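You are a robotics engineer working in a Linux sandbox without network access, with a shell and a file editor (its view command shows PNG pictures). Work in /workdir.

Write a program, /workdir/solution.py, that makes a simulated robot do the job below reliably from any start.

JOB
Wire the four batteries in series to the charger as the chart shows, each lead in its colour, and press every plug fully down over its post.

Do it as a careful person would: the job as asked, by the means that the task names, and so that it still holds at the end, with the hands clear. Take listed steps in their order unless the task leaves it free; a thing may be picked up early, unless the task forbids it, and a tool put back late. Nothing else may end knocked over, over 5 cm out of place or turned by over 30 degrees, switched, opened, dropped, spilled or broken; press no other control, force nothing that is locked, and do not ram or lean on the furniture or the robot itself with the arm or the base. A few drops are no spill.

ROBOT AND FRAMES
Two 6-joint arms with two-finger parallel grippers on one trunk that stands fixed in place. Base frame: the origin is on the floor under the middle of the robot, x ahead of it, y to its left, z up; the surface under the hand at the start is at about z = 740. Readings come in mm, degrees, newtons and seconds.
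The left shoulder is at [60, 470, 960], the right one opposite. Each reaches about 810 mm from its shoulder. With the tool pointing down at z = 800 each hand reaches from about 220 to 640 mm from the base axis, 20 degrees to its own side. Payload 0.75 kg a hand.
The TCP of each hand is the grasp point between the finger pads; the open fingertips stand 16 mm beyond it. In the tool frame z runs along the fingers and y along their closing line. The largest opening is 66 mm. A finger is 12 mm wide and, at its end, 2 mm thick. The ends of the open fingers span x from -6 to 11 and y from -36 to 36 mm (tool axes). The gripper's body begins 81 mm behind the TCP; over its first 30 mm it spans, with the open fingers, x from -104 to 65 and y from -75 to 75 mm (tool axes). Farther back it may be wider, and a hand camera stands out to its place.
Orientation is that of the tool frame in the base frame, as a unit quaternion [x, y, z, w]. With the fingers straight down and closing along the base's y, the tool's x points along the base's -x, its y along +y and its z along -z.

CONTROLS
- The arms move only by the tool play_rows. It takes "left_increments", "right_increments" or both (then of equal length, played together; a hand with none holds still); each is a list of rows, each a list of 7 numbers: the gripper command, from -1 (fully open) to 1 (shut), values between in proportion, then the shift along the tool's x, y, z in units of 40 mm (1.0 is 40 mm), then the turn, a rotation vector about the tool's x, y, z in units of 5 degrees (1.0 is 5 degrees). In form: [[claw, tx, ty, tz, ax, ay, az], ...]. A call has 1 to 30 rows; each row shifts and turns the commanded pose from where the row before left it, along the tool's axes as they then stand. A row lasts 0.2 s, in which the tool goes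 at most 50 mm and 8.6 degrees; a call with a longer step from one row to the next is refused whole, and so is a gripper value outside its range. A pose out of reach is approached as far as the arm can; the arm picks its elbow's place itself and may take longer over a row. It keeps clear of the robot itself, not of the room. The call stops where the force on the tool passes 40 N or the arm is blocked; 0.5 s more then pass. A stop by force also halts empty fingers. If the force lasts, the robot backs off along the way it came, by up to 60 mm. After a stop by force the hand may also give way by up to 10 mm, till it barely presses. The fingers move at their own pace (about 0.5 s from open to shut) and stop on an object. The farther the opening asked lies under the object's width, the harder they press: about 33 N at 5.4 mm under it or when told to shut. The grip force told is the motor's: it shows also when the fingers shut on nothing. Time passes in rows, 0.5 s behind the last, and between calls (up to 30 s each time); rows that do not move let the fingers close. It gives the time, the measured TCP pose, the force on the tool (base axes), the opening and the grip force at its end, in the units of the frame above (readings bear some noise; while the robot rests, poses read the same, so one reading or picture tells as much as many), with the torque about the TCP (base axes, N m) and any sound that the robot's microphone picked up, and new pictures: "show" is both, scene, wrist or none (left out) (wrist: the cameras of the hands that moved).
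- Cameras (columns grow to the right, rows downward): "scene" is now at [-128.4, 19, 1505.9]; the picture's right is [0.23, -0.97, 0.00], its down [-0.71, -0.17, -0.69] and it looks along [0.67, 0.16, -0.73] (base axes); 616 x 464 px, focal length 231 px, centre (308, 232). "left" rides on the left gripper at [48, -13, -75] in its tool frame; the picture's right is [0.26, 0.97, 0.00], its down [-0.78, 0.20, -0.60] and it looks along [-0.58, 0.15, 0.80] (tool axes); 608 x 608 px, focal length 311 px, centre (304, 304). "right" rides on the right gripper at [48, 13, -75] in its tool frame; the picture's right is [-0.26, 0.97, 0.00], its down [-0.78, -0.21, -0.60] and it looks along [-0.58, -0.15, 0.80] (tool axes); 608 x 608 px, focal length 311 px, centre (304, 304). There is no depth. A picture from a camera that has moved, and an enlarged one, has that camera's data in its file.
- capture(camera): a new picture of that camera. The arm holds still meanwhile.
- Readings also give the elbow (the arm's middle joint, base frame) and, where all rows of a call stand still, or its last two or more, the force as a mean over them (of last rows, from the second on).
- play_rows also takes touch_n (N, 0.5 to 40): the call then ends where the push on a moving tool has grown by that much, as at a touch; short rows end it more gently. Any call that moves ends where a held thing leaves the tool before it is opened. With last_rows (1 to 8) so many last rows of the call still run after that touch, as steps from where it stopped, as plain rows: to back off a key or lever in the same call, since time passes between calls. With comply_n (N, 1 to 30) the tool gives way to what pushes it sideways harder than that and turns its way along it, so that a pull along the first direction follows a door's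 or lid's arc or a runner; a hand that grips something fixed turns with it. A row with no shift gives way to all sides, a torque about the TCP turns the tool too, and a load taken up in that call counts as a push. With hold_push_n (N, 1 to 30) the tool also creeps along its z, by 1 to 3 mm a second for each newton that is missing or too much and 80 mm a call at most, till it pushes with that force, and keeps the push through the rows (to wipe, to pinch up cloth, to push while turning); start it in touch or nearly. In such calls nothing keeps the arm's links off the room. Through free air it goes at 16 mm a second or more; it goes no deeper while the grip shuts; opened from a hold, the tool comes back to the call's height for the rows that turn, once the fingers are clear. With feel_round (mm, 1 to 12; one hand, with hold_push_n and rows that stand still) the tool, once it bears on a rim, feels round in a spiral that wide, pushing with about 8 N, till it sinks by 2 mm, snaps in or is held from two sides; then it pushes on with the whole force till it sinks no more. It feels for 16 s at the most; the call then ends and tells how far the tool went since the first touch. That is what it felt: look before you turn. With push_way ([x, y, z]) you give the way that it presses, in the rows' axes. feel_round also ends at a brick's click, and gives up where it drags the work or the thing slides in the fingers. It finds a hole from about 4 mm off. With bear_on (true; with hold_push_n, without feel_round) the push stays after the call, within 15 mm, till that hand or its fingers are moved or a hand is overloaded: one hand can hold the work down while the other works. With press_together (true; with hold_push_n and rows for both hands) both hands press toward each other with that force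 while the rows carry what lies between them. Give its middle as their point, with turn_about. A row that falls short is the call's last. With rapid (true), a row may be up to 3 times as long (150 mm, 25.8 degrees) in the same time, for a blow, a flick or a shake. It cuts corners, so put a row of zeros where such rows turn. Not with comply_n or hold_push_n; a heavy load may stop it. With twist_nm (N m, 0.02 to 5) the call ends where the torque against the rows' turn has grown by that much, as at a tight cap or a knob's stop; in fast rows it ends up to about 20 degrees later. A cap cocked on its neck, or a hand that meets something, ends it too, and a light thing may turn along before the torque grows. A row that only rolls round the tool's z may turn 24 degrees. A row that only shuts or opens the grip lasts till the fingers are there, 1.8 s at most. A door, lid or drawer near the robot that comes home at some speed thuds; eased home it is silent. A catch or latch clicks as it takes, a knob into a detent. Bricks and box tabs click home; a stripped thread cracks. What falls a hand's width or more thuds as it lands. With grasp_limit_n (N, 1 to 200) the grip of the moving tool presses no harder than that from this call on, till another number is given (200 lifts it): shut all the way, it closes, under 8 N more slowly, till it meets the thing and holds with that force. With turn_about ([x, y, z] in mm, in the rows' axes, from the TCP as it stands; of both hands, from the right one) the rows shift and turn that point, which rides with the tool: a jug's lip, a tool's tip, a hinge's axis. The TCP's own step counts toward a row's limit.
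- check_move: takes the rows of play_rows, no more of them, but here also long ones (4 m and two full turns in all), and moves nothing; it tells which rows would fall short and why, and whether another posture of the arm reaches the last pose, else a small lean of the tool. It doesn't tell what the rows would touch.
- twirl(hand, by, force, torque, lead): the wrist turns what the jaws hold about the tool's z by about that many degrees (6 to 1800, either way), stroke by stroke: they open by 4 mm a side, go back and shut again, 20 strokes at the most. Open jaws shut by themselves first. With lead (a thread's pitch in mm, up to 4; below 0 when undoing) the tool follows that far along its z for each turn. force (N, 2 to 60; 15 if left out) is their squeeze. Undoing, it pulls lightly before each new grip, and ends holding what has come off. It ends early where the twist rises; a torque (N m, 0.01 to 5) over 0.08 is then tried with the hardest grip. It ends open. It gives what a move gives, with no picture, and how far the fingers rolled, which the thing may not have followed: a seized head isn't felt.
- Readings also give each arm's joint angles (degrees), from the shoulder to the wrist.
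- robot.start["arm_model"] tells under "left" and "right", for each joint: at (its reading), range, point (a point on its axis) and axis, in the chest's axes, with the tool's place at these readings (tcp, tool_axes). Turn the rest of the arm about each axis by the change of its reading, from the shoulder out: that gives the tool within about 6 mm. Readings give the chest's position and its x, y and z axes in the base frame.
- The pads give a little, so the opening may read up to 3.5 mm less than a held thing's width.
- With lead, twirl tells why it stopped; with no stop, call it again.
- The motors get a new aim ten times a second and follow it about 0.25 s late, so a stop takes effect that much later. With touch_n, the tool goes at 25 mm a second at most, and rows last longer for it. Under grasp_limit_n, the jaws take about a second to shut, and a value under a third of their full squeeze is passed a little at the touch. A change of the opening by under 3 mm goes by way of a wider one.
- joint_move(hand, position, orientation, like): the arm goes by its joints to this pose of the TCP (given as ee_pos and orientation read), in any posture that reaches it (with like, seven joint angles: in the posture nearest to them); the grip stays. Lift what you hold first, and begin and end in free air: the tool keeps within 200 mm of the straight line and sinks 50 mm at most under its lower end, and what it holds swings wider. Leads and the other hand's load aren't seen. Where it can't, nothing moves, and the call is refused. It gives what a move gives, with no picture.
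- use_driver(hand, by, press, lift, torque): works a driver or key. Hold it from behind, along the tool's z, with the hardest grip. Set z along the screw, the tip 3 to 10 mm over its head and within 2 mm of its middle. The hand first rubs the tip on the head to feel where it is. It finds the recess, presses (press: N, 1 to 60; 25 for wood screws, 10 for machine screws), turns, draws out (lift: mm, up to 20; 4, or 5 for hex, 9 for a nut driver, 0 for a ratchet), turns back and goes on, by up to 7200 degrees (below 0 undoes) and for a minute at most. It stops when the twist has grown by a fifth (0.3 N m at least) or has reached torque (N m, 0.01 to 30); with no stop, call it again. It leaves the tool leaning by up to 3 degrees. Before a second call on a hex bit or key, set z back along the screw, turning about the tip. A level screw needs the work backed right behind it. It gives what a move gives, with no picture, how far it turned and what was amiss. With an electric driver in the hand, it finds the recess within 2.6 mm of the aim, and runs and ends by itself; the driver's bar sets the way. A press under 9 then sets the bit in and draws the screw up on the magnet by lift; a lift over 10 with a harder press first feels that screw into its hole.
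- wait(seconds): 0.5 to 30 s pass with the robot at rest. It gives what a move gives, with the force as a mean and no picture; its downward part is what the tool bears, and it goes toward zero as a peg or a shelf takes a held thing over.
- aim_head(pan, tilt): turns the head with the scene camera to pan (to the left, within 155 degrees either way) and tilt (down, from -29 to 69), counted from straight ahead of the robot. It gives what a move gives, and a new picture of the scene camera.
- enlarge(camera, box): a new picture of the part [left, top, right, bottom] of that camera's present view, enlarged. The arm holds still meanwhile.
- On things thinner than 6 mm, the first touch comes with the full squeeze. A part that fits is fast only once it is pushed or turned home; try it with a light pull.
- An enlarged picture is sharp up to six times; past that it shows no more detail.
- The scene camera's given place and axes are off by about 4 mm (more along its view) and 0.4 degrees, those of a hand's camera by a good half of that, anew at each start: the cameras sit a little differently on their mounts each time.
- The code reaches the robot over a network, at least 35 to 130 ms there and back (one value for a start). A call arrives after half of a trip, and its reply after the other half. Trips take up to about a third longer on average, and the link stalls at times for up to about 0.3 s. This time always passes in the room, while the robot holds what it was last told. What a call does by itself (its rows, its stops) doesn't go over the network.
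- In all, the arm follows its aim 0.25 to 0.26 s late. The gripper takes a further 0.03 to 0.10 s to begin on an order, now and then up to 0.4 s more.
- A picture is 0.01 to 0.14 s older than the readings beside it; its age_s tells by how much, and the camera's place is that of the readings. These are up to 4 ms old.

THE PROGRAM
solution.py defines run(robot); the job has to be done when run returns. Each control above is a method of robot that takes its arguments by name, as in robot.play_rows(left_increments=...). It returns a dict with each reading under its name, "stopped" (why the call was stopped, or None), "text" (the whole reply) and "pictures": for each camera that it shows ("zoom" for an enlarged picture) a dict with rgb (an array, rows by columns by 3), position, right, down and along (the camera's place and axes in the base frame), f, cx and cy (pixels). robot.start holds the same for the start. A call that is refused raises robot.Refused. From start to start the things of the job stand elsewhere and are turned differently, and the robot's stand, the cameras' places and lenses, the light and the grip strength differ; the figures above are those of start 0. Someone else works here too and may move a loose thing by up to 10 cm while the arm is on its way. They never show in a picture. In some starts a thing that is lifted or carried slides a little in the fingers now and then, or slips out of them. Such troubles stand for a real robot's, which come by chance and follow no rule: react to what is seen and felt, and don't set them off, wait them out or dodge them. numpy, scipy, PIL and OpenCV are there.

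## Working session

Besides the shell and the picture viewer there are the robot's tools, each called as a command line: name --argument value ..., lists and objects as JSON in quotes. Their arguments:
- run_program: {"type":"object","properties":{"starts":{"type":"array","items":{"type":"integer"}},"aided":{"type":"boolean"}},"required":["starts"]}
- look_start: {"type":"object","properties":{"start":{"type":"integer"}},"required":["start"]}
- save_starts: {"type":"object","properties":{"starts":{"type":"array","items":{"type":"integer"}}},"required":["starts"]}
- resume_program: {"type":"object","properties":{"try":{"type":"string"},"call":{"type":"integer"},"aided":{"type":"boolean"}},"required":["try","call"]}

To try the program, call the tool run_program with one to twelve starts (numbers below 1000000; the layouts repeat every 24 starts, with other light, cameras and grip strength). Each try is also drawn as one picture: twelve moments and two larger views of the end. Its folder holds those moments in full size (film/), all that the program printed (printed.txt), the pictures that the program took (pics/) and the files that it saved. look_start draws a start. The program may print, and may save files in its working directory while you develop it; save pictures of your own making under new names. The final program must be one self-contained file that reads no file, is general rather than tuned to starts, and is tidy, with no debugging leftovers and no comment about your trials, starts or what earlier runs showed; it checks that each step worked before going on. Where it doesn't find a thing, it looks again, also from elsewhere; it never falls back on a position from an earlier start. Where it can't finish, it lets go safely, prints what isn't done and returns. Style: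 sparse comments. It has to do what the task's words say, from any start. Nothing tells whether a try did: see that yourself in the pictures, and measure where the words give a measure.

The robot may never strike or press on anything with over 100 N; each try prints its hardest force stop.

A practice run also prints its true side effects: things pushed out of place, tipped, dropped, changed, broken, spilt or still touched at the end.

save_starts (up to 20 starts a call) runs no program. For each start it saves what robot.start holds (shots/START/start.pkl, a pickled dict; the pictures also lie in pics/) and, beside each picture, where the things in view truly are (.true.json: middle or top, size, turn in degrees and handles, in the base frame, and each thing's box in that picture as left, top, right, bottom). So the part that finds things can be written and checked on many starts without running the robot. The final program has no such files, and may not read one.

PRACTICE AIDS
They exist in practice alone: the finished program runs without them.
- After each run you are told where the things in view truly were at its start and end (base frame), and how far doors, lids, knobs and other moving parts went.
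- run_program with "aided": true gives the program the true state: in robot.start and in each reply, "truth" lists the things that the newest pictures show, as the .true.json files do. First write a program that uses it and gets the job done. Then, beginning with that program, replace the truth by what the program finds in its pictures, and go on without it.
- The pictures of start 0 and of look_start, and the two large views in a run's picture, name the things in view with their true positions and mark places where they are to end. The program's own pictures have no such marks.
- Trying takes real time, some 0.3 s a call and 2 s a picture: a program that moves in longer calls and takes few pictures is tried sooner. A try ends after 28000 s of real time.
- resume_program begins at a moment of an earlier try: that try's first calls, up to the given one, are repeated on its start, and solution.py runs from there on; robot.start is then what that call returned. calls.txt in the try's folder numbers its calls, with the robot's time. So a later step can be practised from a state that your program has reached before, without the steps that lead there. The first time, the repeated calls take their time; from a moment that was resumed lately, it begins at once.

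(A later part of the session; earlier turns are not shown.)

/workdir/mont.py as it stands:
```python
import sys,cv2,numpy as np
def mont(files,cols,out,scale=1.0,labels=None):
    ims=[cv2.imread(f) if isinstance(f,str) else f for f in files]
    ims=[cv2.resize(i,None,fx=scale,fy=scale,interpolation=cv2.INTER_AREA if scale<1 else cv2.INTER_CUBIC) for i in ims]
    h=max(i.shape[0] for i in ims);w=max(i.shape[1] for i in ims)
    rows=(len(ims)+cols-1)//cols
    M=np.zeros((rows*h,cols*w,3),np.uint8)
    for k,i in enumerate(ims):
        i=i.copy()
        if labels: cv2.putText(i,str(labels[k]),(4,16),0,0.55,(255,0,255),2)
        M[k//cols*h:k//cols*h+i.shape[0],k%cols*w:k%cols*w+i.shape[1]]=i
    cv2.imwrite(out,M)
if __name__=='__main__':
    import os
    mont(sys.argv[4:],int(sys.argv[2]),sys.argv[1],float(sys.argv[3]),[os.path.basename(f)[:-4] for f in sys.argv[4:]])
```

View /workdir/viz/a.png

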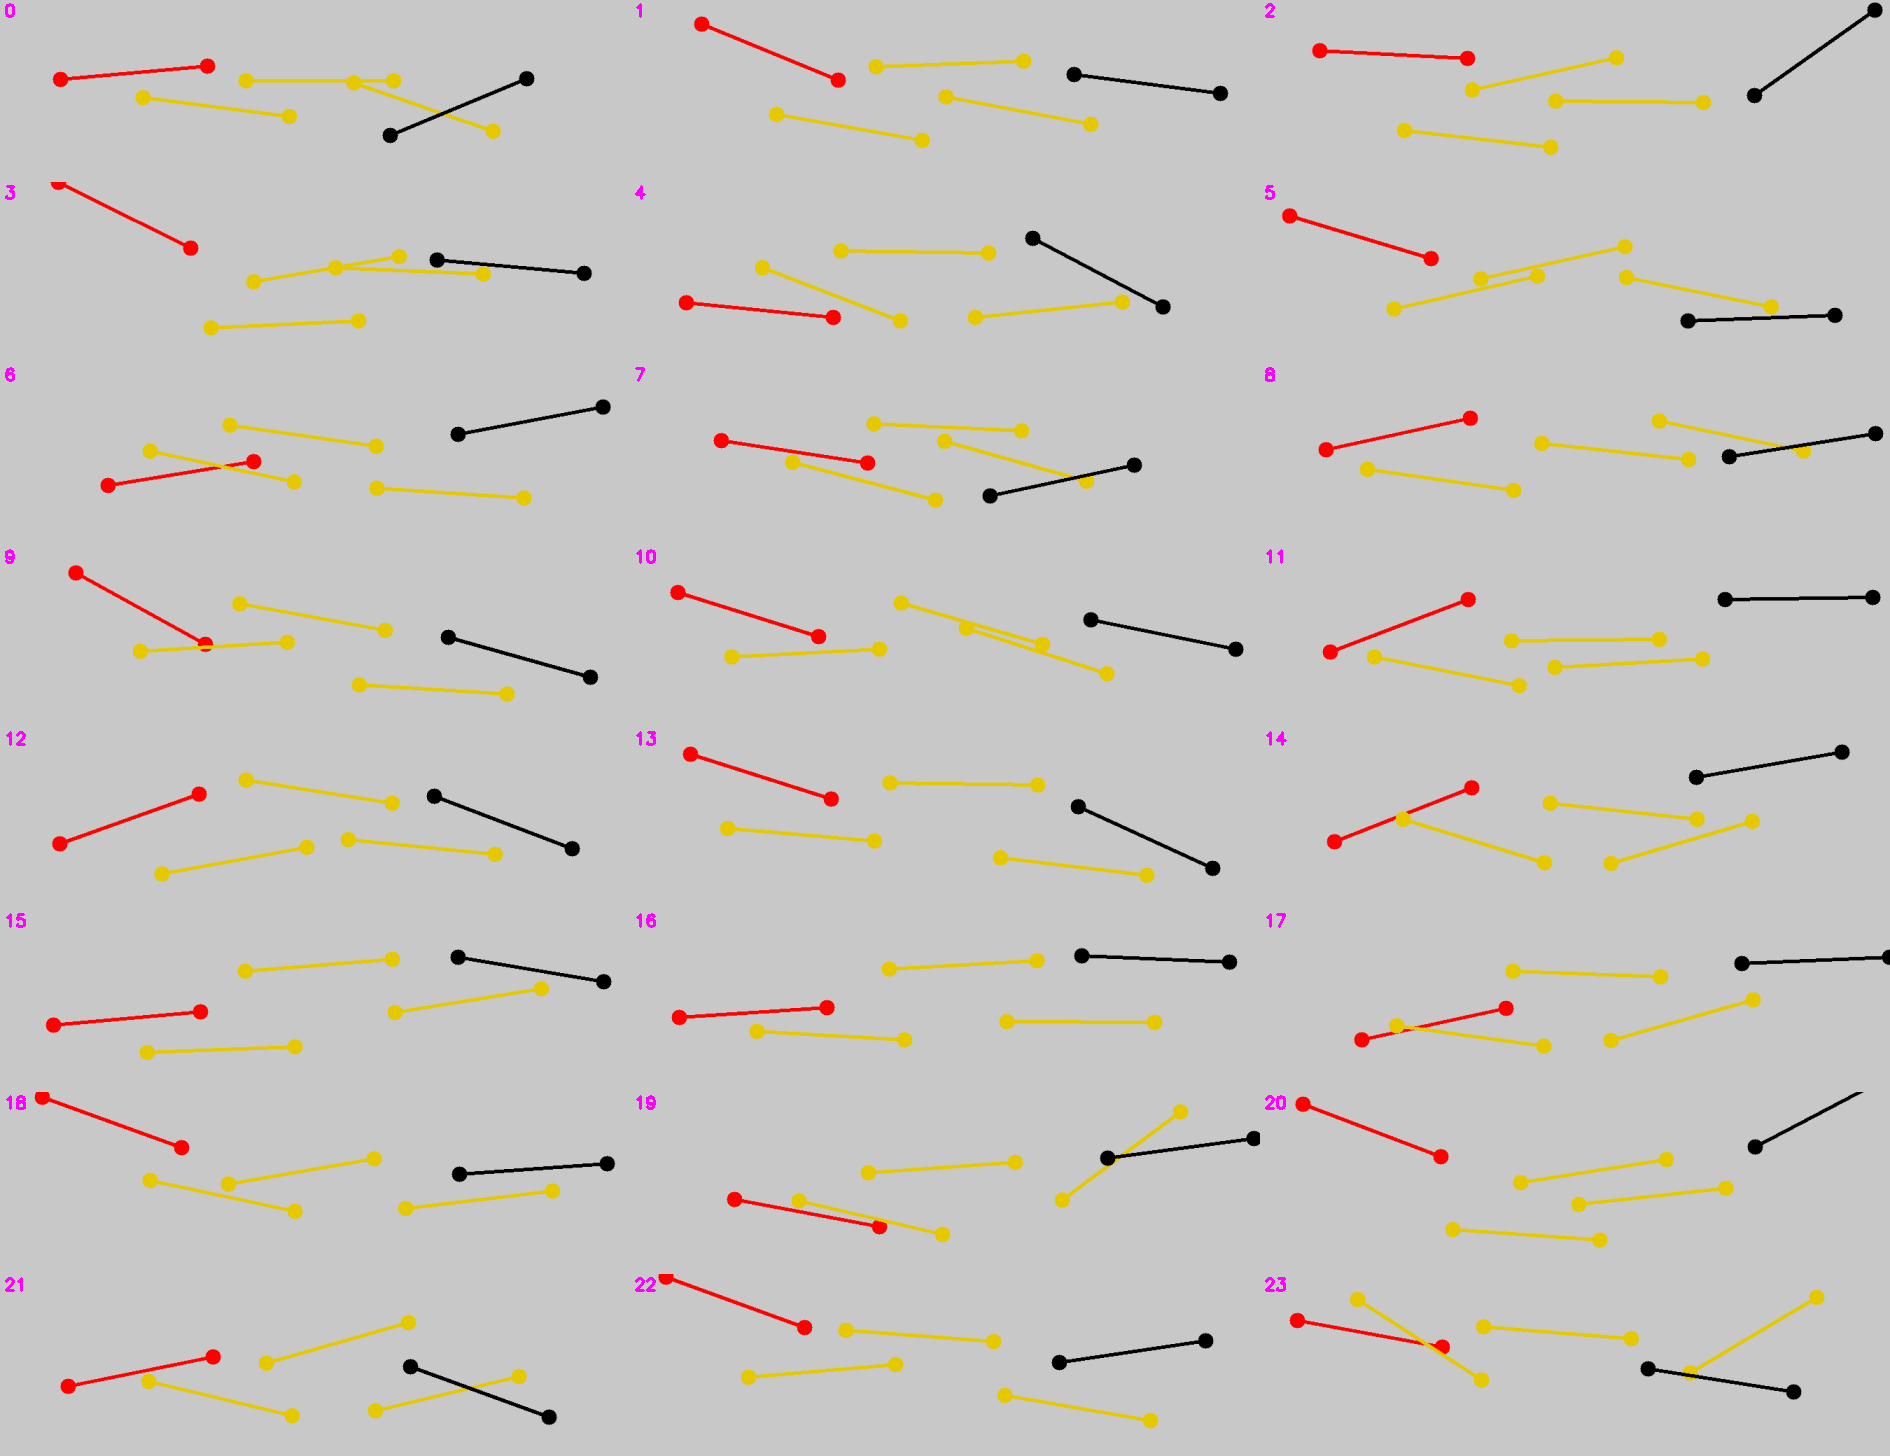

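View /workdir/viz/b.png

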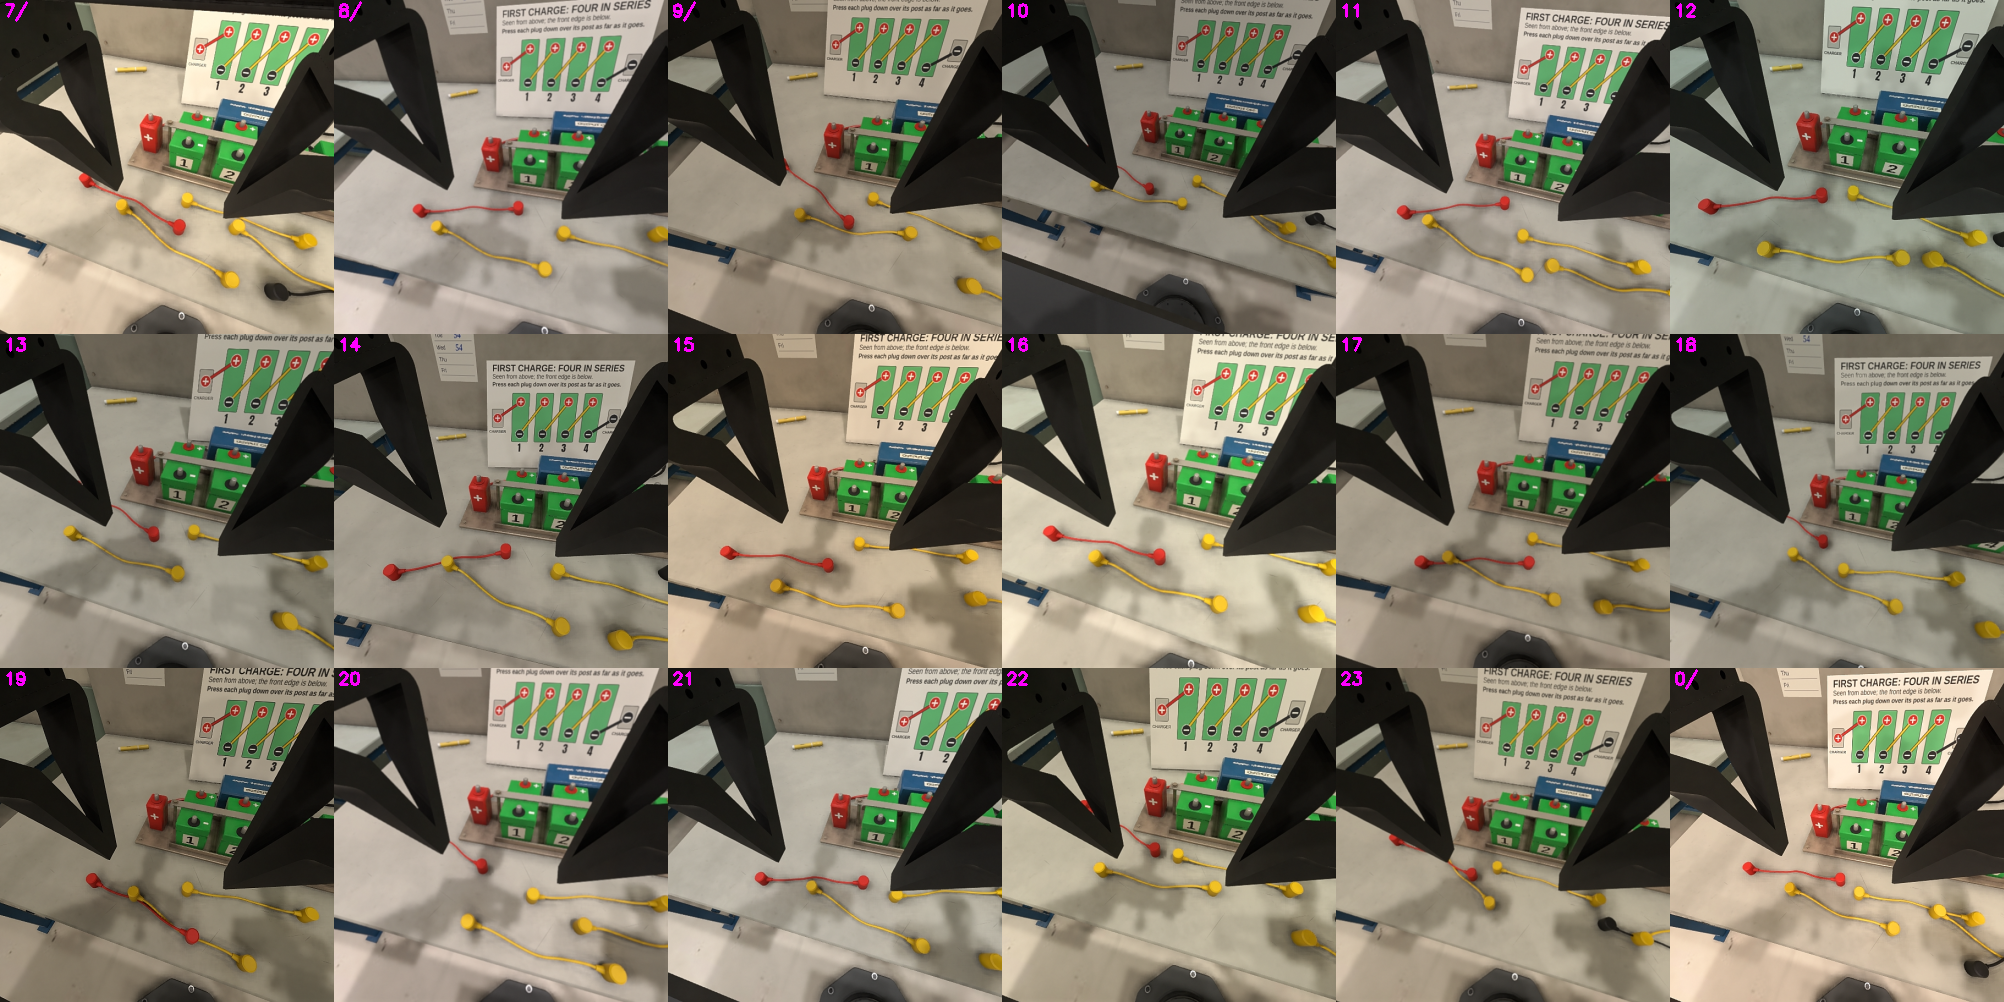

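```bash
cd /workdir; cat > base.py <<'E'
import numpy as np, cv2, pickle, time
from scipy.spatial.transform import Rotation as Rot
np.set_printoptions(precision=1, suppress=True, linewidth=200)
def down(yaw=0.0):
    return Rot.from_euler('z', yaw, degrees=True).as_matrix() @ np.diag([-1., 1, -1])
def pose(r, h):
    return np.array(r[h + '_ee_pos'], float), Rot.from_quat(r[h + '_orientation']).as_matrix()
def rows_between(p0, R0, p1, R1, claw, step=30., turn=7., n=None):
    rv = Rot.from_matrix(R0.T @ R1).as_rotvec(degrees=True)
    n = n or int(max(1, np.ceil(np.linalg.norm(p1 - p0) / step), np.ceil(np.linalg.norm(rv) / turn)))
    out = []; R = R0
    for i in range(n):
        out.append([float(claw), *map(float, R.T @ (p1 - p0) / n / 40), *map(float, rv / n / 5)])
        R = R @ Rot.from_rotvec(rv / n, degrees=True).as_matrix()
    return out
def show(r, h, tag=''):
    p, R = pose(r, h)
    print(tag, h, 't', r['clock'], 'p', p, 'z', np.round(R[:, 2] * 57.3, 1), 'F', r[h + '_ft_force'], 'w', r[h + '_width'], r[h + '_grasp_force'], 'stop', r['stopped'])
E
cat > probe.py <<'E'
def run(robot):
    r = robot.start
    print(r.keys())
    print(r.get('truth'))
    r = robot.aim_head(pan=0, tilt=48)
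    print(r['text'])
    robot.enlarge(camera='scene', box=[200, 130, 420, 300])
    for h, s in (('left', 1), ('right', -1)):
        p, R = pose(r, h)
        tgt = np.array([480, 230 * s, 950.])
        r = robot.play_rows(**{h + '_increments': rows_between(p, R, tgt, down(), -1)})
        show(r, h, 'to %s' % tgt)
        for i in range(2):
            r = robot.play_rows(**{h + '_increments': [[-1, 0, 0, 0, 0, 0, 0]] * 2}); show(r, h, 'still')
        for i in range(4):
            r = robot.play_rows(**{h + '_increments': [[-1, 2 / 40, 0, 0, 0, 0, 0]]}); show(r, h, 'x+2')
        for i in range(4):
            r = robot.play_rows(**{h + '_increments': [[-1, -2 / 40, 0, 0, 0, 0, 0]]}); show(r, h, 'x-2')
        for i in range(4):
            r = robot.play_rows(**{h + '_increments': [[-1, 0, 2 / 40, 0, 0, 0, 0]]}); show(r, h, 'y+2')
        for i in range(4):
            r = robot.play_rows(**{h + '_increments': [[-1, 0, -2 / 40, 0, 0, 0, 0]]}); show(r, h, 'y-2')
        for i in range(4):
            r = robot.play_rows(**{h + '_increments': [[-1, 0, 0, 2 / 40, 0, 0, 0]]}); show(r, h, 'z+2')
        for i in range(4):
            r = robot.play_rows(**{h + '_increments': [[-1, 0, 0, -2 / 40, 0, 0, 0]]}); show(r, h, 'z-2')
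    print(r['text'])
    robot.enlarge(camera='scene', box=[250, 160, 366, 247])
    robot.enlarge(camera='scene', box=[180, 110, 296, 197])
    p, R = pose(r, 'left')
    r = robot.play_rows(left_increments=rows_between(p, R, np.array([500, 80, 890.]), down(), -1), show='wrist')
    robot.enlarge(camera='left', box=[200, 150, 450, 400])
    print(r['text'])
E
cat base.py probe.py > solution.py
```

```text
(no output)
```

run_program --starts '[0]' --aided true

```text
start 0: the program ran to its end; ended at 53 s after 60 calls; force stops 0; side effects: none; picture: runs/004_start0/film.png
truly, at the start (base frame, mm): red lead middle [422.0, 259.0, 746.0]; red plug middle [407.0, 364.0, 755.0], turned -85.0 degrees; red plug middle [426.0, 154.0, 755.0], turned 95.0 degrees; yellow lead middle [364.0, 142.0, 746.0]; yellow plug middle [381.0, 246.0, 755.0], turned -97.0 degrees; yellow plug middle [354.0, 37.0, 755.0], turned 82.0 degrees; yellow lead middle [409.0, -6.0, 746.0]; yellow plug middle [405.0, 99.0, 755.0], turned -90.0 degrees; yellow plug middle [405.0, -112.0, 755.0], turned 88.0 degrees; yellow lead middle [362.0, -153.0, 746.0]; yellow plug middle [402.0, -55.0, 755.0], turned -110.0 degrees; yellow plug middle [333.0, -254.0, 755.0], turned 70.0 degrees; black lead middle [372.0, -203.0, 746.0]; black plug middle [327.0, -107.0, 755.0], turned -67.0 degrees; black plug middle [408.0, -302.0, 755.0], turned 113.0 degrees
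truly, at the end (base frame, mm): red lead middle [422.0, 259.0, 746.0]; red plug middle [407.0, 364.0, 755.0], turned -85.0 degrees; red plug middle [426.0, 154.0, 755.0], turned 95.0 degrees; yellow lead middle [364.0, 142.0, 746.0]; yellow plug middle [381.0, 246.0, 755.0], turned -97.0 degrees; yellow plug middle [354.0, 37.0, 755.0], turned 82.0 degrees; yellow lead middle [409.0, -6.0, 746.0]; yellow plug middle [405.0, 99.0, 755.0], turned -90.0 degrees; yellow plug middle [405.0, -112.0, 755.0], turned 88.0 degrees; yellow lead middle [362.0, -153.0, 746.0]; yellow plug middle [402.0, -55.0, 755.0], turned -110.0 degrees; yellow plug middle [333.0, -254.0, 755.0], turned 70.0 degrees; black lead middle [372.0, -203.0, 746.0]; black plug middle [327.0, -107.0, 755.0], turned -67.0 degrees; black plug middle [408.0, -302.0, 755.0], turned 113.0 degrees; wiring chart middle [865.0, 69.0, 873.0], turned -83.0 degrees
t t 43.4 p [ 479.5 -227.9  946.2] z [ -0.6   0.1 -57.3] F [6.5, 3.6, 2.6] w 65.7 0.1 stop None
z+2 right t 44.2 p [ 478.5 -228.4  943.4] z [ -0.8   0.  -57.3] F [8.7, 5.6, 1.8] w 65.7 0.2 stop None
z+2 right t 45.1 p [ 479.2 -228.2  943.1] z [ -0.6   0.1 -57.3] F [8.0, 4.1, 1.8] w 65.7 0.1 stop None
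z+2 right t 45.9 p [ 479.3 -228.2  941.7] z [ -0.5   0.2 -57.3] F [6.2, 3.7, 2.8] w 65.7 0.0 stop None
z+2 right t 46.7 p [ 479.5 -228.1  940.7] z [ -0.3   0.2 -57.3] F [5.9, 3.3, 2.7] w 65.7 0.0 stop None
z-2 right t 47.6 p [ 479.4 -228.1  940.6] z [ -0.3   0.2 -57.3] F [4.4, 2.8, 1.3] w 65.7 0.0 stop None
z-2 right t 48.4 p [ 478.7 -228.4  940.8] z [ -0.6   0.1 -57.3] F [0.3, 0.1, -1.3] w 65.7 0.1 stop None
z-2 right t 49.2 p [ 478.2 -228.7  941. ] z [ -0.8   0.  -57.3] F [-0.3, -1.3, -2.5] w 65.7 0.1 stop None
z-2 right t 50.1 p [ 477.8 -229.   942.6] z [ -0.9   0.  -57.3] F [-3.6, -2.3, -4.1] w 65.7 0.0 stop None
clock: 50.1
left_ee_pos: [479.5, 229.3, 949.7]
left_orientation: [0.0, 1.0, -0.003, -0.003]
left_ft_force: [-0.5, 1.4, -0.3]
left_wrist_torque: [0.0, -0.04, -0.04]
left_width: 66.3
left_grasp_force: 0.0
left_joint angles: [29.7, 26.8, 0.0, 73.0, 0.4, 80.3, 29.6]
left_elbow: [224.4, 376.2, 1201.4]
right_ee_pos: [477.8, -229.0, 942.6]
right_orientation: [0.001, 1.0, 0.0, -0.008]
right_ft_force: [-3.6, -2.3, -4.1]
right_wrist_torque: [0.15, -0.2, -0.02]
right_width: 65.7
right_grasp_force: 0.0
right_joint angles: [29.8, 27.3, 0.0, 73.6, 0.4, 79.9, 29.8]
right_elbow: [227.6, -375.3, 1200.4]
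right joints allow a turn about the tool's z of: [140.0, -200.0]
chest position: [-0.1, 0.0, 960.0]
chest axes: [[1.0, 0.0, 0.0], [0.0, 1.0, 0.0], [0.0, 0.0, 1.0]]
head pan, tilt: [0.0, 48.0]
clock: 52.4
left_ee_pos: [500.1, 78.9, 888.7]
left_orientation: [0.002, 1.0, 0.004, -0.002]
left_ft_force: [-9.2, 8.1, 0.3]
left_wrist_torque: [-0.13, -0.03, -0.01]
left_width: 66.3
left_grasp_force: 0.0
left_joint angles: [41.7, 62.7, 0.0, 18.9, -0.2, 98.9, 41.5]
left_elbow: [276.0, 274.1, 1045.0]
right_ee_pos: [478.3, -228.9, 943.3]
right_orientation: [0.001, 1.0, 0.0, -0.007]
right_ft_force: [-2.4, -1.4, -2.4]
right_wrist_torque: [0.12, -0.18, -0.03]
right_width: 65.7
right_grasp_force: 0.1
right_joint angles: [29.8, 27.3, 0.0, 73.5, 0.4, 80.0, 29.8]
right_elbow: [227.6, -375.3, 1200.4]
left joints allow a turn about the tool's z of: [210.0, -130.0]
chest position: [-0.1, 0.0, 960.0]
chest axes: [[1.0, 0.0, 0.0], [0.0, 1.0, 0.0], [0.0, 0.0, 1.0]]
head pan, tilt: [0.0, 48.0]
```

```bash
cd /workdir; ls runs/004_start0 runs/004_start0/*/; grep -E "^(to|still|x|y|z)" runs/004_start0/printed.txt | head -54; head -5 runs/004_start0/calls.txt; head -1 runs/004_start0/printed.txt; python3 mont.py viz/a.png 3 1.0 runs/004_start0/pics/*zoom*.png runs/004_start0/pics/0[1-9]*left.png
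```

```text
runs/004_start0:
calls.txt
film
film.png
pics
printed.txt
solution.py

runs/004_start0/film/:
00_0s.png
01_1s.png
02_7s.png
03_12s.png
04_18s.png
05_24s.png
06_24s.png
07_30s.png
08_36s.png
09_42s.png
10_48s.png
11_53s.png

runs/004_start0/pics/:
000_left.json
000_left.png
000_right.json
000_right.png
000_scene.json
000_scene.png
001_scene.json
001_scene.png
002_zoom.json
002_zoom.png
065_zoom.json
065_zoom.png
066_zoom.json
066_zoom.png
067_left.json
067_left.png
068_zoom.json
068_zoom.png
to [480. 230. 950.] left t 3.7 p [477.4 231.5 953.7] z [ -0.1  -0.2 -57.3] F [-5.7, 3.3, 0.8] w 66.3 0.2 stop None
still left t 4.7 p [477.5 231.1 952.8] z [ -0.2  -0.2 -57.3] F [-7.4, 4.5, -0.1] w 66.3 0.1 stop None
still left t 5.8 p [477.6 231.  952.8] z [ -0.2  -0.2 -57.3] F [-6.3, 4.0, -1.3] w 66.3 0.0 stop None
x+2 left t 6.6 p [478.1 230.4 952.7] z [  0.   -0.3 -57.3] F [2.3, -0.3, 2.6] w 66.3 0.0 stop None
x+2 left t 7.4 p [476.9 230.2 951.4] z [ -0.2  -0.3 -57.3] F [5.3, -3.2, 2.5] w 66.3 0.1 stop None
x+2 left t 8.3 p [475.6 230.  949.6] z [ -0.5  -0.2 -57.3] F [8.1, -3.7, 1.5] w 66.3 0.1 stop None
x+2 left t 9.1 p [472.9 230.1 945.6] z [ -0.8   0.1 -57.3] F [9.6, -4.6, 2.0] w 66.3 0.0 stop None
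x-2 left t 9.9 p [472.8 230.1 945.5] z [ -0.8   0.1 -57.3] F [2.9, -1.7, -1.4] w 66.3 0.0 stop None
x-2 left t 10.8 p [474.2 229.2 947.8] z [ -0.3  -0.1 -57.3] F [-7.4, 4.6, -3.5] w 66.3 0.0 stop None
x-2 left t 11.6 p [475.6 228.5 949.7] z [ -0.2  -0.3 -57.3] F [-9.0, 5.8, -3.1] w 66.3 0.1 stop None
x-2 left t 12.4 p [478.  228.9 950.6] z [ -0.1  -0.3 -57.3] F [-10.4, 6.0, -2.2] w 66.3 0.1 stop None
y+2 left t 13.3 p [479.  230.3 950.6] z [ -0.1  -0.3 -57.3] F [-2.1, 1.2, -1.5] w 66.3 0.1 stop None
y+2 left t 14.1 p [479.7 231.3 950.7] z [ -0.1  -0.3 -57.3] F [1.0, -0.5, 1.8] w 66.3 0.1 stop None
y+2 left t 14.9 p [480.5 233.  950.4] z [ -0.1  -0.3 -57.3] F [4.8, -3.4, 3.5] w 66.3 0.0 stop None
y+2 left t 15.8 p [479.9 235.1 948. ] z [ -0.5  -0.2 -57.3] F [7.3, -3.9, 1.6] w 66.3 0.0 stop None
y-2 left t 16.6 p [480.1 236.  947.6] z [ -0.5  -0.1 -57.3] F [-0.6, 0.5, -0.6] w 66.3 0.0 stop None
y-2 left t 17.4 p [479.5 234.7 947.6] z [ -0.5  -0.2 -57.3] F [-5.2, 3.3, -1.2] w 66.3 0.1 stop None
y-2 left t 18.3 p [479.4 233.2 948.4] z [ -0.3  -0.2 -57.3] F [-5.1, 2.3, -2.0] w 66.3 0.1 stop None
y-2 left t 19.1 p [478.7 230.9 949. ] z [ -0.2  -0.3 -57.3] F [-9.3, 4.6, -3.0] w 66.3 0.0 stop None
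z+2 left t 19.9 p [479.2 230.6 949.3] z [ -0.2  -0.3 -57.3] F [-9.9, 6.0, -2.7] w 66.3 0.0 stop None
z+2 left t 20.8 p [479.  230.3 949.1] z [ -0.1  -0.3 -57.3] F [-2.5, 1.1, 1.6] w 66.3 0.0 stop None
z+2 left t 21.6 p [480.3 229.5 949. ] z [  0.2  -0.5 -57.3] F [1.6, -0.9, 2.9] w 66.3 0.1 stop None
z+2 left t 22.4 p [480.7 229.4 947.4] z [  0.2  -0.5 -57.3] F [-1.0, 0.4, 3.7] w 66.3 0.0 stop None
z-2 left t 23.3 p [480.7 229.4 947.2] z [  0.2  -0.5 -57.3] F [-3.6, 2.0, 0.1] w 66.3 0.1 stop None
z-2 left t 24.1 p [480.2 229.7 947.2] z [  0.1  -0.3 -57.3] F [-6.0, 2.7, -0.9] w 66.3 0.2 stop None
z-2 left t 24.9 p [479.3 230.3 947.3] z [ -0.2  -0.3 -57.3] F [-5.3, 4.2, -2.4] w 66.3 0.1 stop None
z-2 left t 25.8 p [478.4 230.6 948.1] z [ -0.6  -0.1 -57.3] F [-7.0, 4.8, -3.6] w 66.3 0.1 stop None
to [ 480. -230.  950.] right t 28.0 p [ 478.9 -229.5  950.4] z [ -0.7   0.  -57.3] F [-8.1, -4.3, -0.7] w 65.7 0.0 stop None
still right t 29.0 p [ 479.4 -229.2  950.3] z [ -0.7   0.1 -57.3] F [-9.1, -5.3, -1.2] w 65.7 0.0 stop None
still right t 30.1 p [ 479.7 -229.   950.4] z [ -0.6   0.1 -57.3] F [-7.8, -5.3, -1.4] w 65.7 0.1 stop None
x+2 right t 30.9 p [ 480.3 -228.7  949.6] z [ -0.5   0.2 -57.3] F [6.3, 2.5, 3.2] w 65.7 0.1 stop None
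x+2 right t 31.8 p [ 477.8 -229.8  945.5] z [ -1.   -0.1 -57.3] F [9.3, 5.7, 1.2] w 65.7 0.1 stop None
x+2 right t 32.6 p [ 474.6 -231.2  939.9] z [ -1.4  -0.3 -57.3] F [12.9, 7.0, 0.7] w 65.7 0.1 stop None
x+2 right t 33.4 p [ 472.2 -231.4  940.5] z [ -1.4  -0.3 -57.3] F [11.5, 6.0, 0.3] w 65.7 0.1 stop None
x-2 right t 34.2 p [ 472.1 -231.5  940.5] z [ -1.4  -0.3 -57.3] F [1.9, 1.0, -2.3] w 65.7 0.1 stop None
x-2 right t 35.1 p [ 473.  -231.   941.8] z [ -1.3  -0.2 -57.3] F [-2.9, -2.4, -3.8] w 65.7 0.2 stop None
x-2 right t 35.9 p [ 475.4 -231.1  944.9] z [ -0.8   0.  -57.3] F [-5.9, -3.4, -3.0] w 65.7 0.0 stop None
x-2 right t 36.8 p [ 477.7 -229.7  949.6] z [ -0.3   0.3 -57.3] F [-9.5, -4.6, -3.3] w 65.7 0.0 stop None
y+2 right t 37.6 p [ 479.4 -228.6  949.5] z [ -0.3   0.3 -57.3] F [-7.7, -4.0, -1.5] w 65.7 0.0 stop None
y+2 right t 38.4 p [ 478.8 -226.9  950. ] z [ -0.2   0.3 -57.3] F [-9.2, -5.0, -2.1] w 65.7 0.0 stop None
y+2 right t 39.2 p [ 479.6 -224.2  950.4] z [ -0.2   0.3 -57.3] F [-9.3, -5.3, -2.6] w 65.7 0.1 stop None
y+2 right t 40.1 p [ 479.5 -222.9  950.1] z [ -0.2   0.3 -57.3] F [-9.9, -6.6, -3.2] w 65.7 0.0 stop None
y-2 right t 40.9 p [ 479.6 -222.8  950.2] z [ -0.2   0.3 -57.3] F [-0.5, -0.3, 1.9] w 65.7 0.0 stop None
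y-2 right t 41.7 p [ 479.7 -224.   949.3] z [ -0.3   0.3 -57.3] F [4.8, 2.9, 1.9] w 65.7 0.1 stop None
y-2 right t 42.6 p [ 478.8 -226.2  946.4] z [ -0.6   0.1 -57.3] F [7.1, 5.1, 2.5] w 65.7 0.1 stop None
y-2 right t 43.4 p [ 479.5 -227.9  946.2] z [ -0.6   0.1 -57.3] F [6.5, 3.6, 2.6] w 65.7 0.1 stop None
z+2 right t 44.2 p [ 478.5 -228.4  943.4] z [ -0.8   0.  -57.3] F [8.7, 5.6, 1.8] w 65.7 0.2 stop None
z+2 right t 45.1 p [ 479.2 -228.2  943.1] z [ -0.6   0.1 -57.3] F [8.0, 4.1, 1.8] w 65.7 0.1 stop None
z+2 right t 45.9 p [ 479.3 -228.2  941.7] z [ -0.5   0.2 -57.3] F [6.2, 3.7, 2.8] w 65.7 0.0 stop None
z+2 right t 46.7 p [ 479.5 -228.1  940.7] z [ -0.3   0.2 -57.3] F [5.9, 3.3, 2.7] w 65.7 0.0 stop None
z-2 right t 47.6 p [ 479.4 -228.1  940.6] z [ -0.3   0.2 -57.3] F [4.4, 2.8, 1.3] w 65.7 0.0 stop None
z-2 right t 48.4 p [ 478.7 -228.4  940.8] z [ -0.6   0.1 -57.3] F [0.3, 0.1, -1.3] w 65.7 0.1 stop None
z-2 right t 49.2 p [ 478.2 -228.7  941. ] z [ -0.8   0.  -57.3] F [-0.3, -1.3, -2.5] w 65.7 0.1 stop None
z-2 right t 50.1 p [ 477.8 -229.   942.6] z [ -0.9   0.  -57.3] F [-3.6, -2.3, -4.1] w 65.7 0.0 stop None
1 1.3 s aim_head
2 1.4 s enlarge
3 3.7 s play_rows
4 4.7 s play_rows
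5 5.8 s play_rows
dict_keys(['stopped', 'text', 'clock', 'left_ee_pos', 'left_orientation', 'left_ft_force', 'left_wrist_torque', 'left_width', 'left_grasp_force', 'left_joint angles', 'left_elbow', 'right_ee_pos', 'right_orientation', 'right_ft_force', 'right_wrist_torque', 'right_width', 'right_grasp_force', 'right_joint angles', 'right_elbow', 'chest position', 'chest axes', 'head pan, tilt', 'truth', 'pictures', 'arm_model'])
```

View /workdir/viz/a.png

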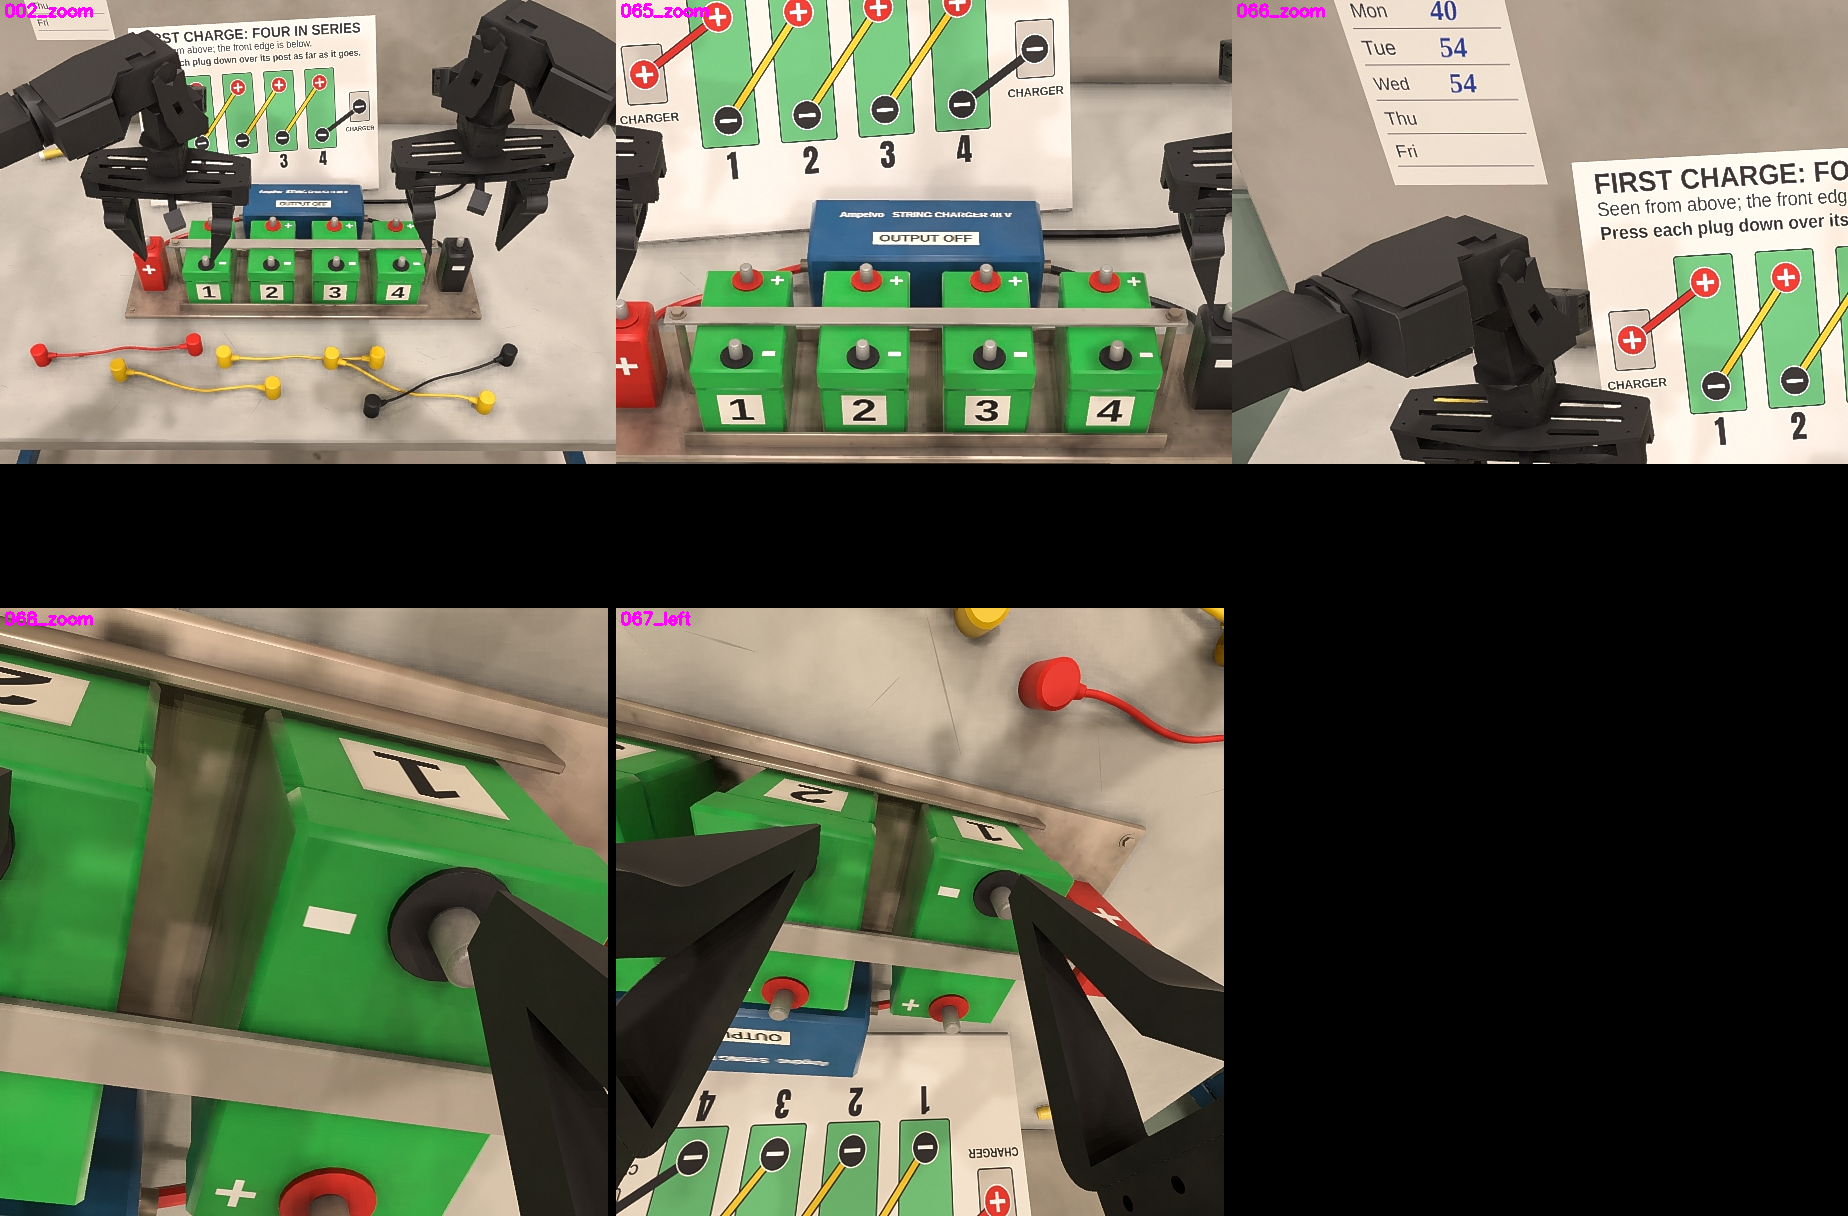

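```bash
cd /workdir; cat > u.py <<'E'
import json,cv2,numpy as np
np.set_printoptions(precision=1, suppress=True, linewidth=200)
def load(f):
    f=f[:-4] if f.endswith('.png') else f
    c={k:(np.array(v,float) if isinstance(v,list) else v) for k,v in json.load(open(f+'.json')).items()}
    c['rgb']=cv2.imread(f+'.png')[:,:,::-1].copy()
    return c
def ray(c,u,v):
    d=c['along']+c['right']*(u-c['cx'])/c['f']+c['down']*(v-c['cy'])/c['f']
    return d/np.linalg.norm(d)
def onz(c,u,v,z):
    d=ray(c,u,v);return c['position']+d*(z-c['position'][2])/d[2]
def proj(c,P):
    d=np.asarray(P,float)-c['position'];z=d@c['along']
    return np.stack([c['cx']+c['f']*(d@c['right'])/z,c['cy']+c['f']*(d@c['down'])/z],-1)
E
cat runs/004_start0/pics/065_zoom.json; echo; cat runs/004_start0/pics/002_zoom.json; echo; cat runs/004_start0/pics/001_scene.json; echo; python3 -c "
from u import *
c=load('runs/004_start0/pics/065_zoom')
w=load('runs/004_start0/pics/067_left')
for z in (810,820,830,840):
    print(z,[onz(c,u,v,z) for u,v in [(120,356),(247,356),(373,357),(500,358),(131,280),(251,280),(370,281),(488,282)]])
    print('   ',[onz(w,u,v,z) for u,v in [(381,287),(333,401),(170,386)]])
c=load('runs/004_start0/pics/002_zoom')
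print([onz(c,u,v,740) for u,v in [(125,318),(481,319)]])
print([onz(c,u,v,770) for u,v in [(39,349),(194,339),(509,349),(486,395)]])
"
```

```text
{"position": [-127.3, -0.0, 1504.0], "right": [-0.0001, -1.0, 0.0], "down": [-0.7429, 0.0001, -0.6695], "along": [0.6695, -0.0001, -0.7429], "f": 1228.4, "cx": 308.0, "cy": 383.3, "age_s": 0.037}
{"position": [-127.3, -0.0, 1504.0], "right": [-0.0001, -1.0, 0.0], "down": [-0.7428, 0.0001, -0.6695], "along": [0.6695, -0.0001, -0.7428], "f": 631.4, "cx": 302.5, "cy": 278.4, "age_s": 0.031}
{"position": [-127.3, -0.0, 1504.0], "right": [0.0, -1.0, 0.0], "down": [-0.7428, 0.0, -0.6695], "along": [0.6695, 0.0, -0.7428], "f": 231.3, "cx": 308.0, "cy": 232.0, "age_s": 0.025}
810 [array([526.7, 145.8, 810. ]), array([526.7,  47.2, 810. ]), array([525.6, -50.5, 810. ]), array([ 524.5, -148.9,  810. ]), array([612.6, 145.5, 810. ]), array([612.6,  46.8, 810. ]), array([611.4, -51.1, 810. ]), array([ 610.2, -148. ,  810. ])]
    [array([541.5, 137. , 810. ]), array([653.4, 142.9, 810. ]), array([665.6,  16.1, 810. ])]
820 [array([517.2, 143.7, 820. ]), array([517.2,  46.6, 820. ]), array([516.2, -49.8, 820. ]), array([ 515.1, -146.7,  820. ]), array([601.9, 143.4, 820. ]), array([601.9,  46.1, 820. ]), array([600.7, -50.3, 820. ]), array([ 599.5, -145.9,  820. ])]
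    [array([535.8, 132.3, 820. ]), array([640.6, 137.9, 820. ]), array([651.9,  19.3, 820. ])]
830 [array([507.8, 141.6, 830. ]), array([507.8,  45.9, 830. ]), array([506.8, -49. , 830. ]), array([ 505.7, -144.6,  830. ]), array([591.3, 141.3, 830. ]), array([591.2,  45.4, 830. ]), array([590.1, -49.6, 830. ]), array([ 588.9, -143.7,  830. ])]
    [array([530.2, 127.7, 830. ]), array([627.7, 132.9, 830. ]), array([638.2,  22.5, 830. ])]
840 [array([498.4, 139.5, 840. ]), array([498.4,  45.2, 840. ]), array([497.4, -48.3, 840. ]), array([ 496.3, -142.4,  840. ]), array([580.6, 139.2, 840. ]), array([580.6,  44.8, 840. ]), array([579.4, -48.9, 840. ]), array([ 578.3, -141.6,  840. ])]
    [array([524.5, 123.1, 840. ]), array([614.8, 127.8, 840. ]), array([624.5,  25.6, 840. ])]
[array([479.1, 273.6, 740. ]), array([ 477.1, -274.9,  740. ])]
[array([399.2, 374.5, 770. ]), array([416.8, 156.2, 770. ]), array([ 399.1, -293.7,  770. ]), array([ 323.6, -246.3,  770. ])]
```

```bash
cd /workdir; cat > base.py <<'E'
import numpy as np, cv2, pickle, time
from scipy.spatial.transform import Rotation as Rot
np.set_printoptions(precision=1, suppress=True, linewidth=200)
def ori(az=0.0, tilt=0.0):
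    return Rot.from_euler('ZY', [az, -tilt], degrees=True).as_matrix() @ np.diag([-1., 1, -1])
def pose(r, h):
    return np.array(r[h + '_ee_pos'], float), Rot.from_quat(r[h + '_orientation']).as_matrix()
def rows_between(p0, R0, p1, R1, claw, step=30., turn=7., n=None):
    rv = Rot.from_matrix(R0.T @ R1).as_rotvec(degrees=True)
    n = n or int(max(1, np.ceil(np.linalg.norm(p1 - p0) / step), np.ceil(np.linalg.norm(rv) / turn)))
    out = []; R = R0
    for i in range(n):
        out.append([float(claw), *map(float, R.T @ (p1 - p0) / n / 40), *map(float, rv / n / 5)])
        R = R @ Rot.from_rotvec(rv / n, degrees=True).as_matrix()
    return out
def show(r, h, tag=''):
    p, R = pose(r, h)
    print(tag, h, 't', r['clock'], 'p', p, 'z', np.round(R[:, 2] * 57.3, 1), 'F', r[h + '_ft_force'], 'w', r[h + '_width'], r[h + '_grasp_force'], 'stop', r['stopped'])
class Arm:
    def __init__(s, robot, h, claw=-1):
        s.robot, s.h, s.claw = robot, h, claw
        s.r = robot.start
        s.p, s.R = pose(s.r, h)
    def play(s, rows, **k):
        s.r = s.robot.play_rows(**{s.h + '_increments': rows}, **k)
        return s.r
    def go(s, p, R=None, step=30., turn=7., **k):
        p = np.array(p, float); R = s.R if R is None else R
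        rows = rows_between(s.p, s.R, p, R, s.claw, step, turn)
        while len(rows) > 30:
            s.play(rows[:30]); rows = rows[30:]
        s.play(rows, **k)
        s.p, s.R = p, R
        if s.r['stopped']:
            s.p, s.R = pose(s.r, s.h)
        return s.r
    def settle(s, p, R, n=6, tol=0.7):
        for i in range(n):
            q, Q = pose(s.r, s.h)
            if np.linalg.norm(q - p) < tol: break
            dR = Rot.from_matrix(R @ Q.T).as_rotvec()
            s.go(s.p + 0.8 * (p - q), Rot.from_rotvec(0.8 * dR).as_matrix() @ s.R)
        return s.r
    def grip(s, c, **k):
        s.claw = c
        return s.play([[c, 0, 0, 0, 0, 0, 0]] * 4, **k)
E
cat > probe.py <<'E'
def run(robot):
    log = []
    r = robot.aim_head(pan=0, tilt=48)
    L, Rr = Arm(robot, 'left'), Arm(robot, 'right')
    L.go([400, 400, 1000], ori(0, 0)); Rr.go([400, -400, 1000], ori(0, 0))
    robot.enlarge(camera='scene', box=[205, 160, 308, 238])
    robot.enlarge(camera='scene', box=[256, 160, 359, 238])
    robot.enlarge(camera='scene', box=[308, 160, 411, 238])
    robot.enlarge(camera='scene', box=[300, 230, 403, 308])
    for A, s in ((L, 1), (Rr, -1)):
        for p, az, t in (([480, 150, 960], -20, 0), ([540, 230, 900], -30, 35), ([516, 135, 900], -45, 35), ([600, 135, 900], -45, 35), ([600, 45, 900], -45, 40), ([516, 45, 900], -70, 35), ([420, 150, 850], -70, 35)):
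            p = np.array(p, float) * [1, s, 1]
            A.go(p, ori(az * s, t))
            show(A.r, A.h, str(p))
            A.settle(p, ori(az * s, t))
            show(A.r, A.h, '    ')
            r = robot.capture(camera=A.h)
            log.append(r)
        A.go([400, 400 * s, 1000], ori(0, 0))
    for r in log:
        for c in r['pictures'].values(): c.pop('rgb')
    pickle.dump(log, open('log.pkl', 'wb'))
E
cat base.py probe.py > solution.py
```

```text
(no output)
```

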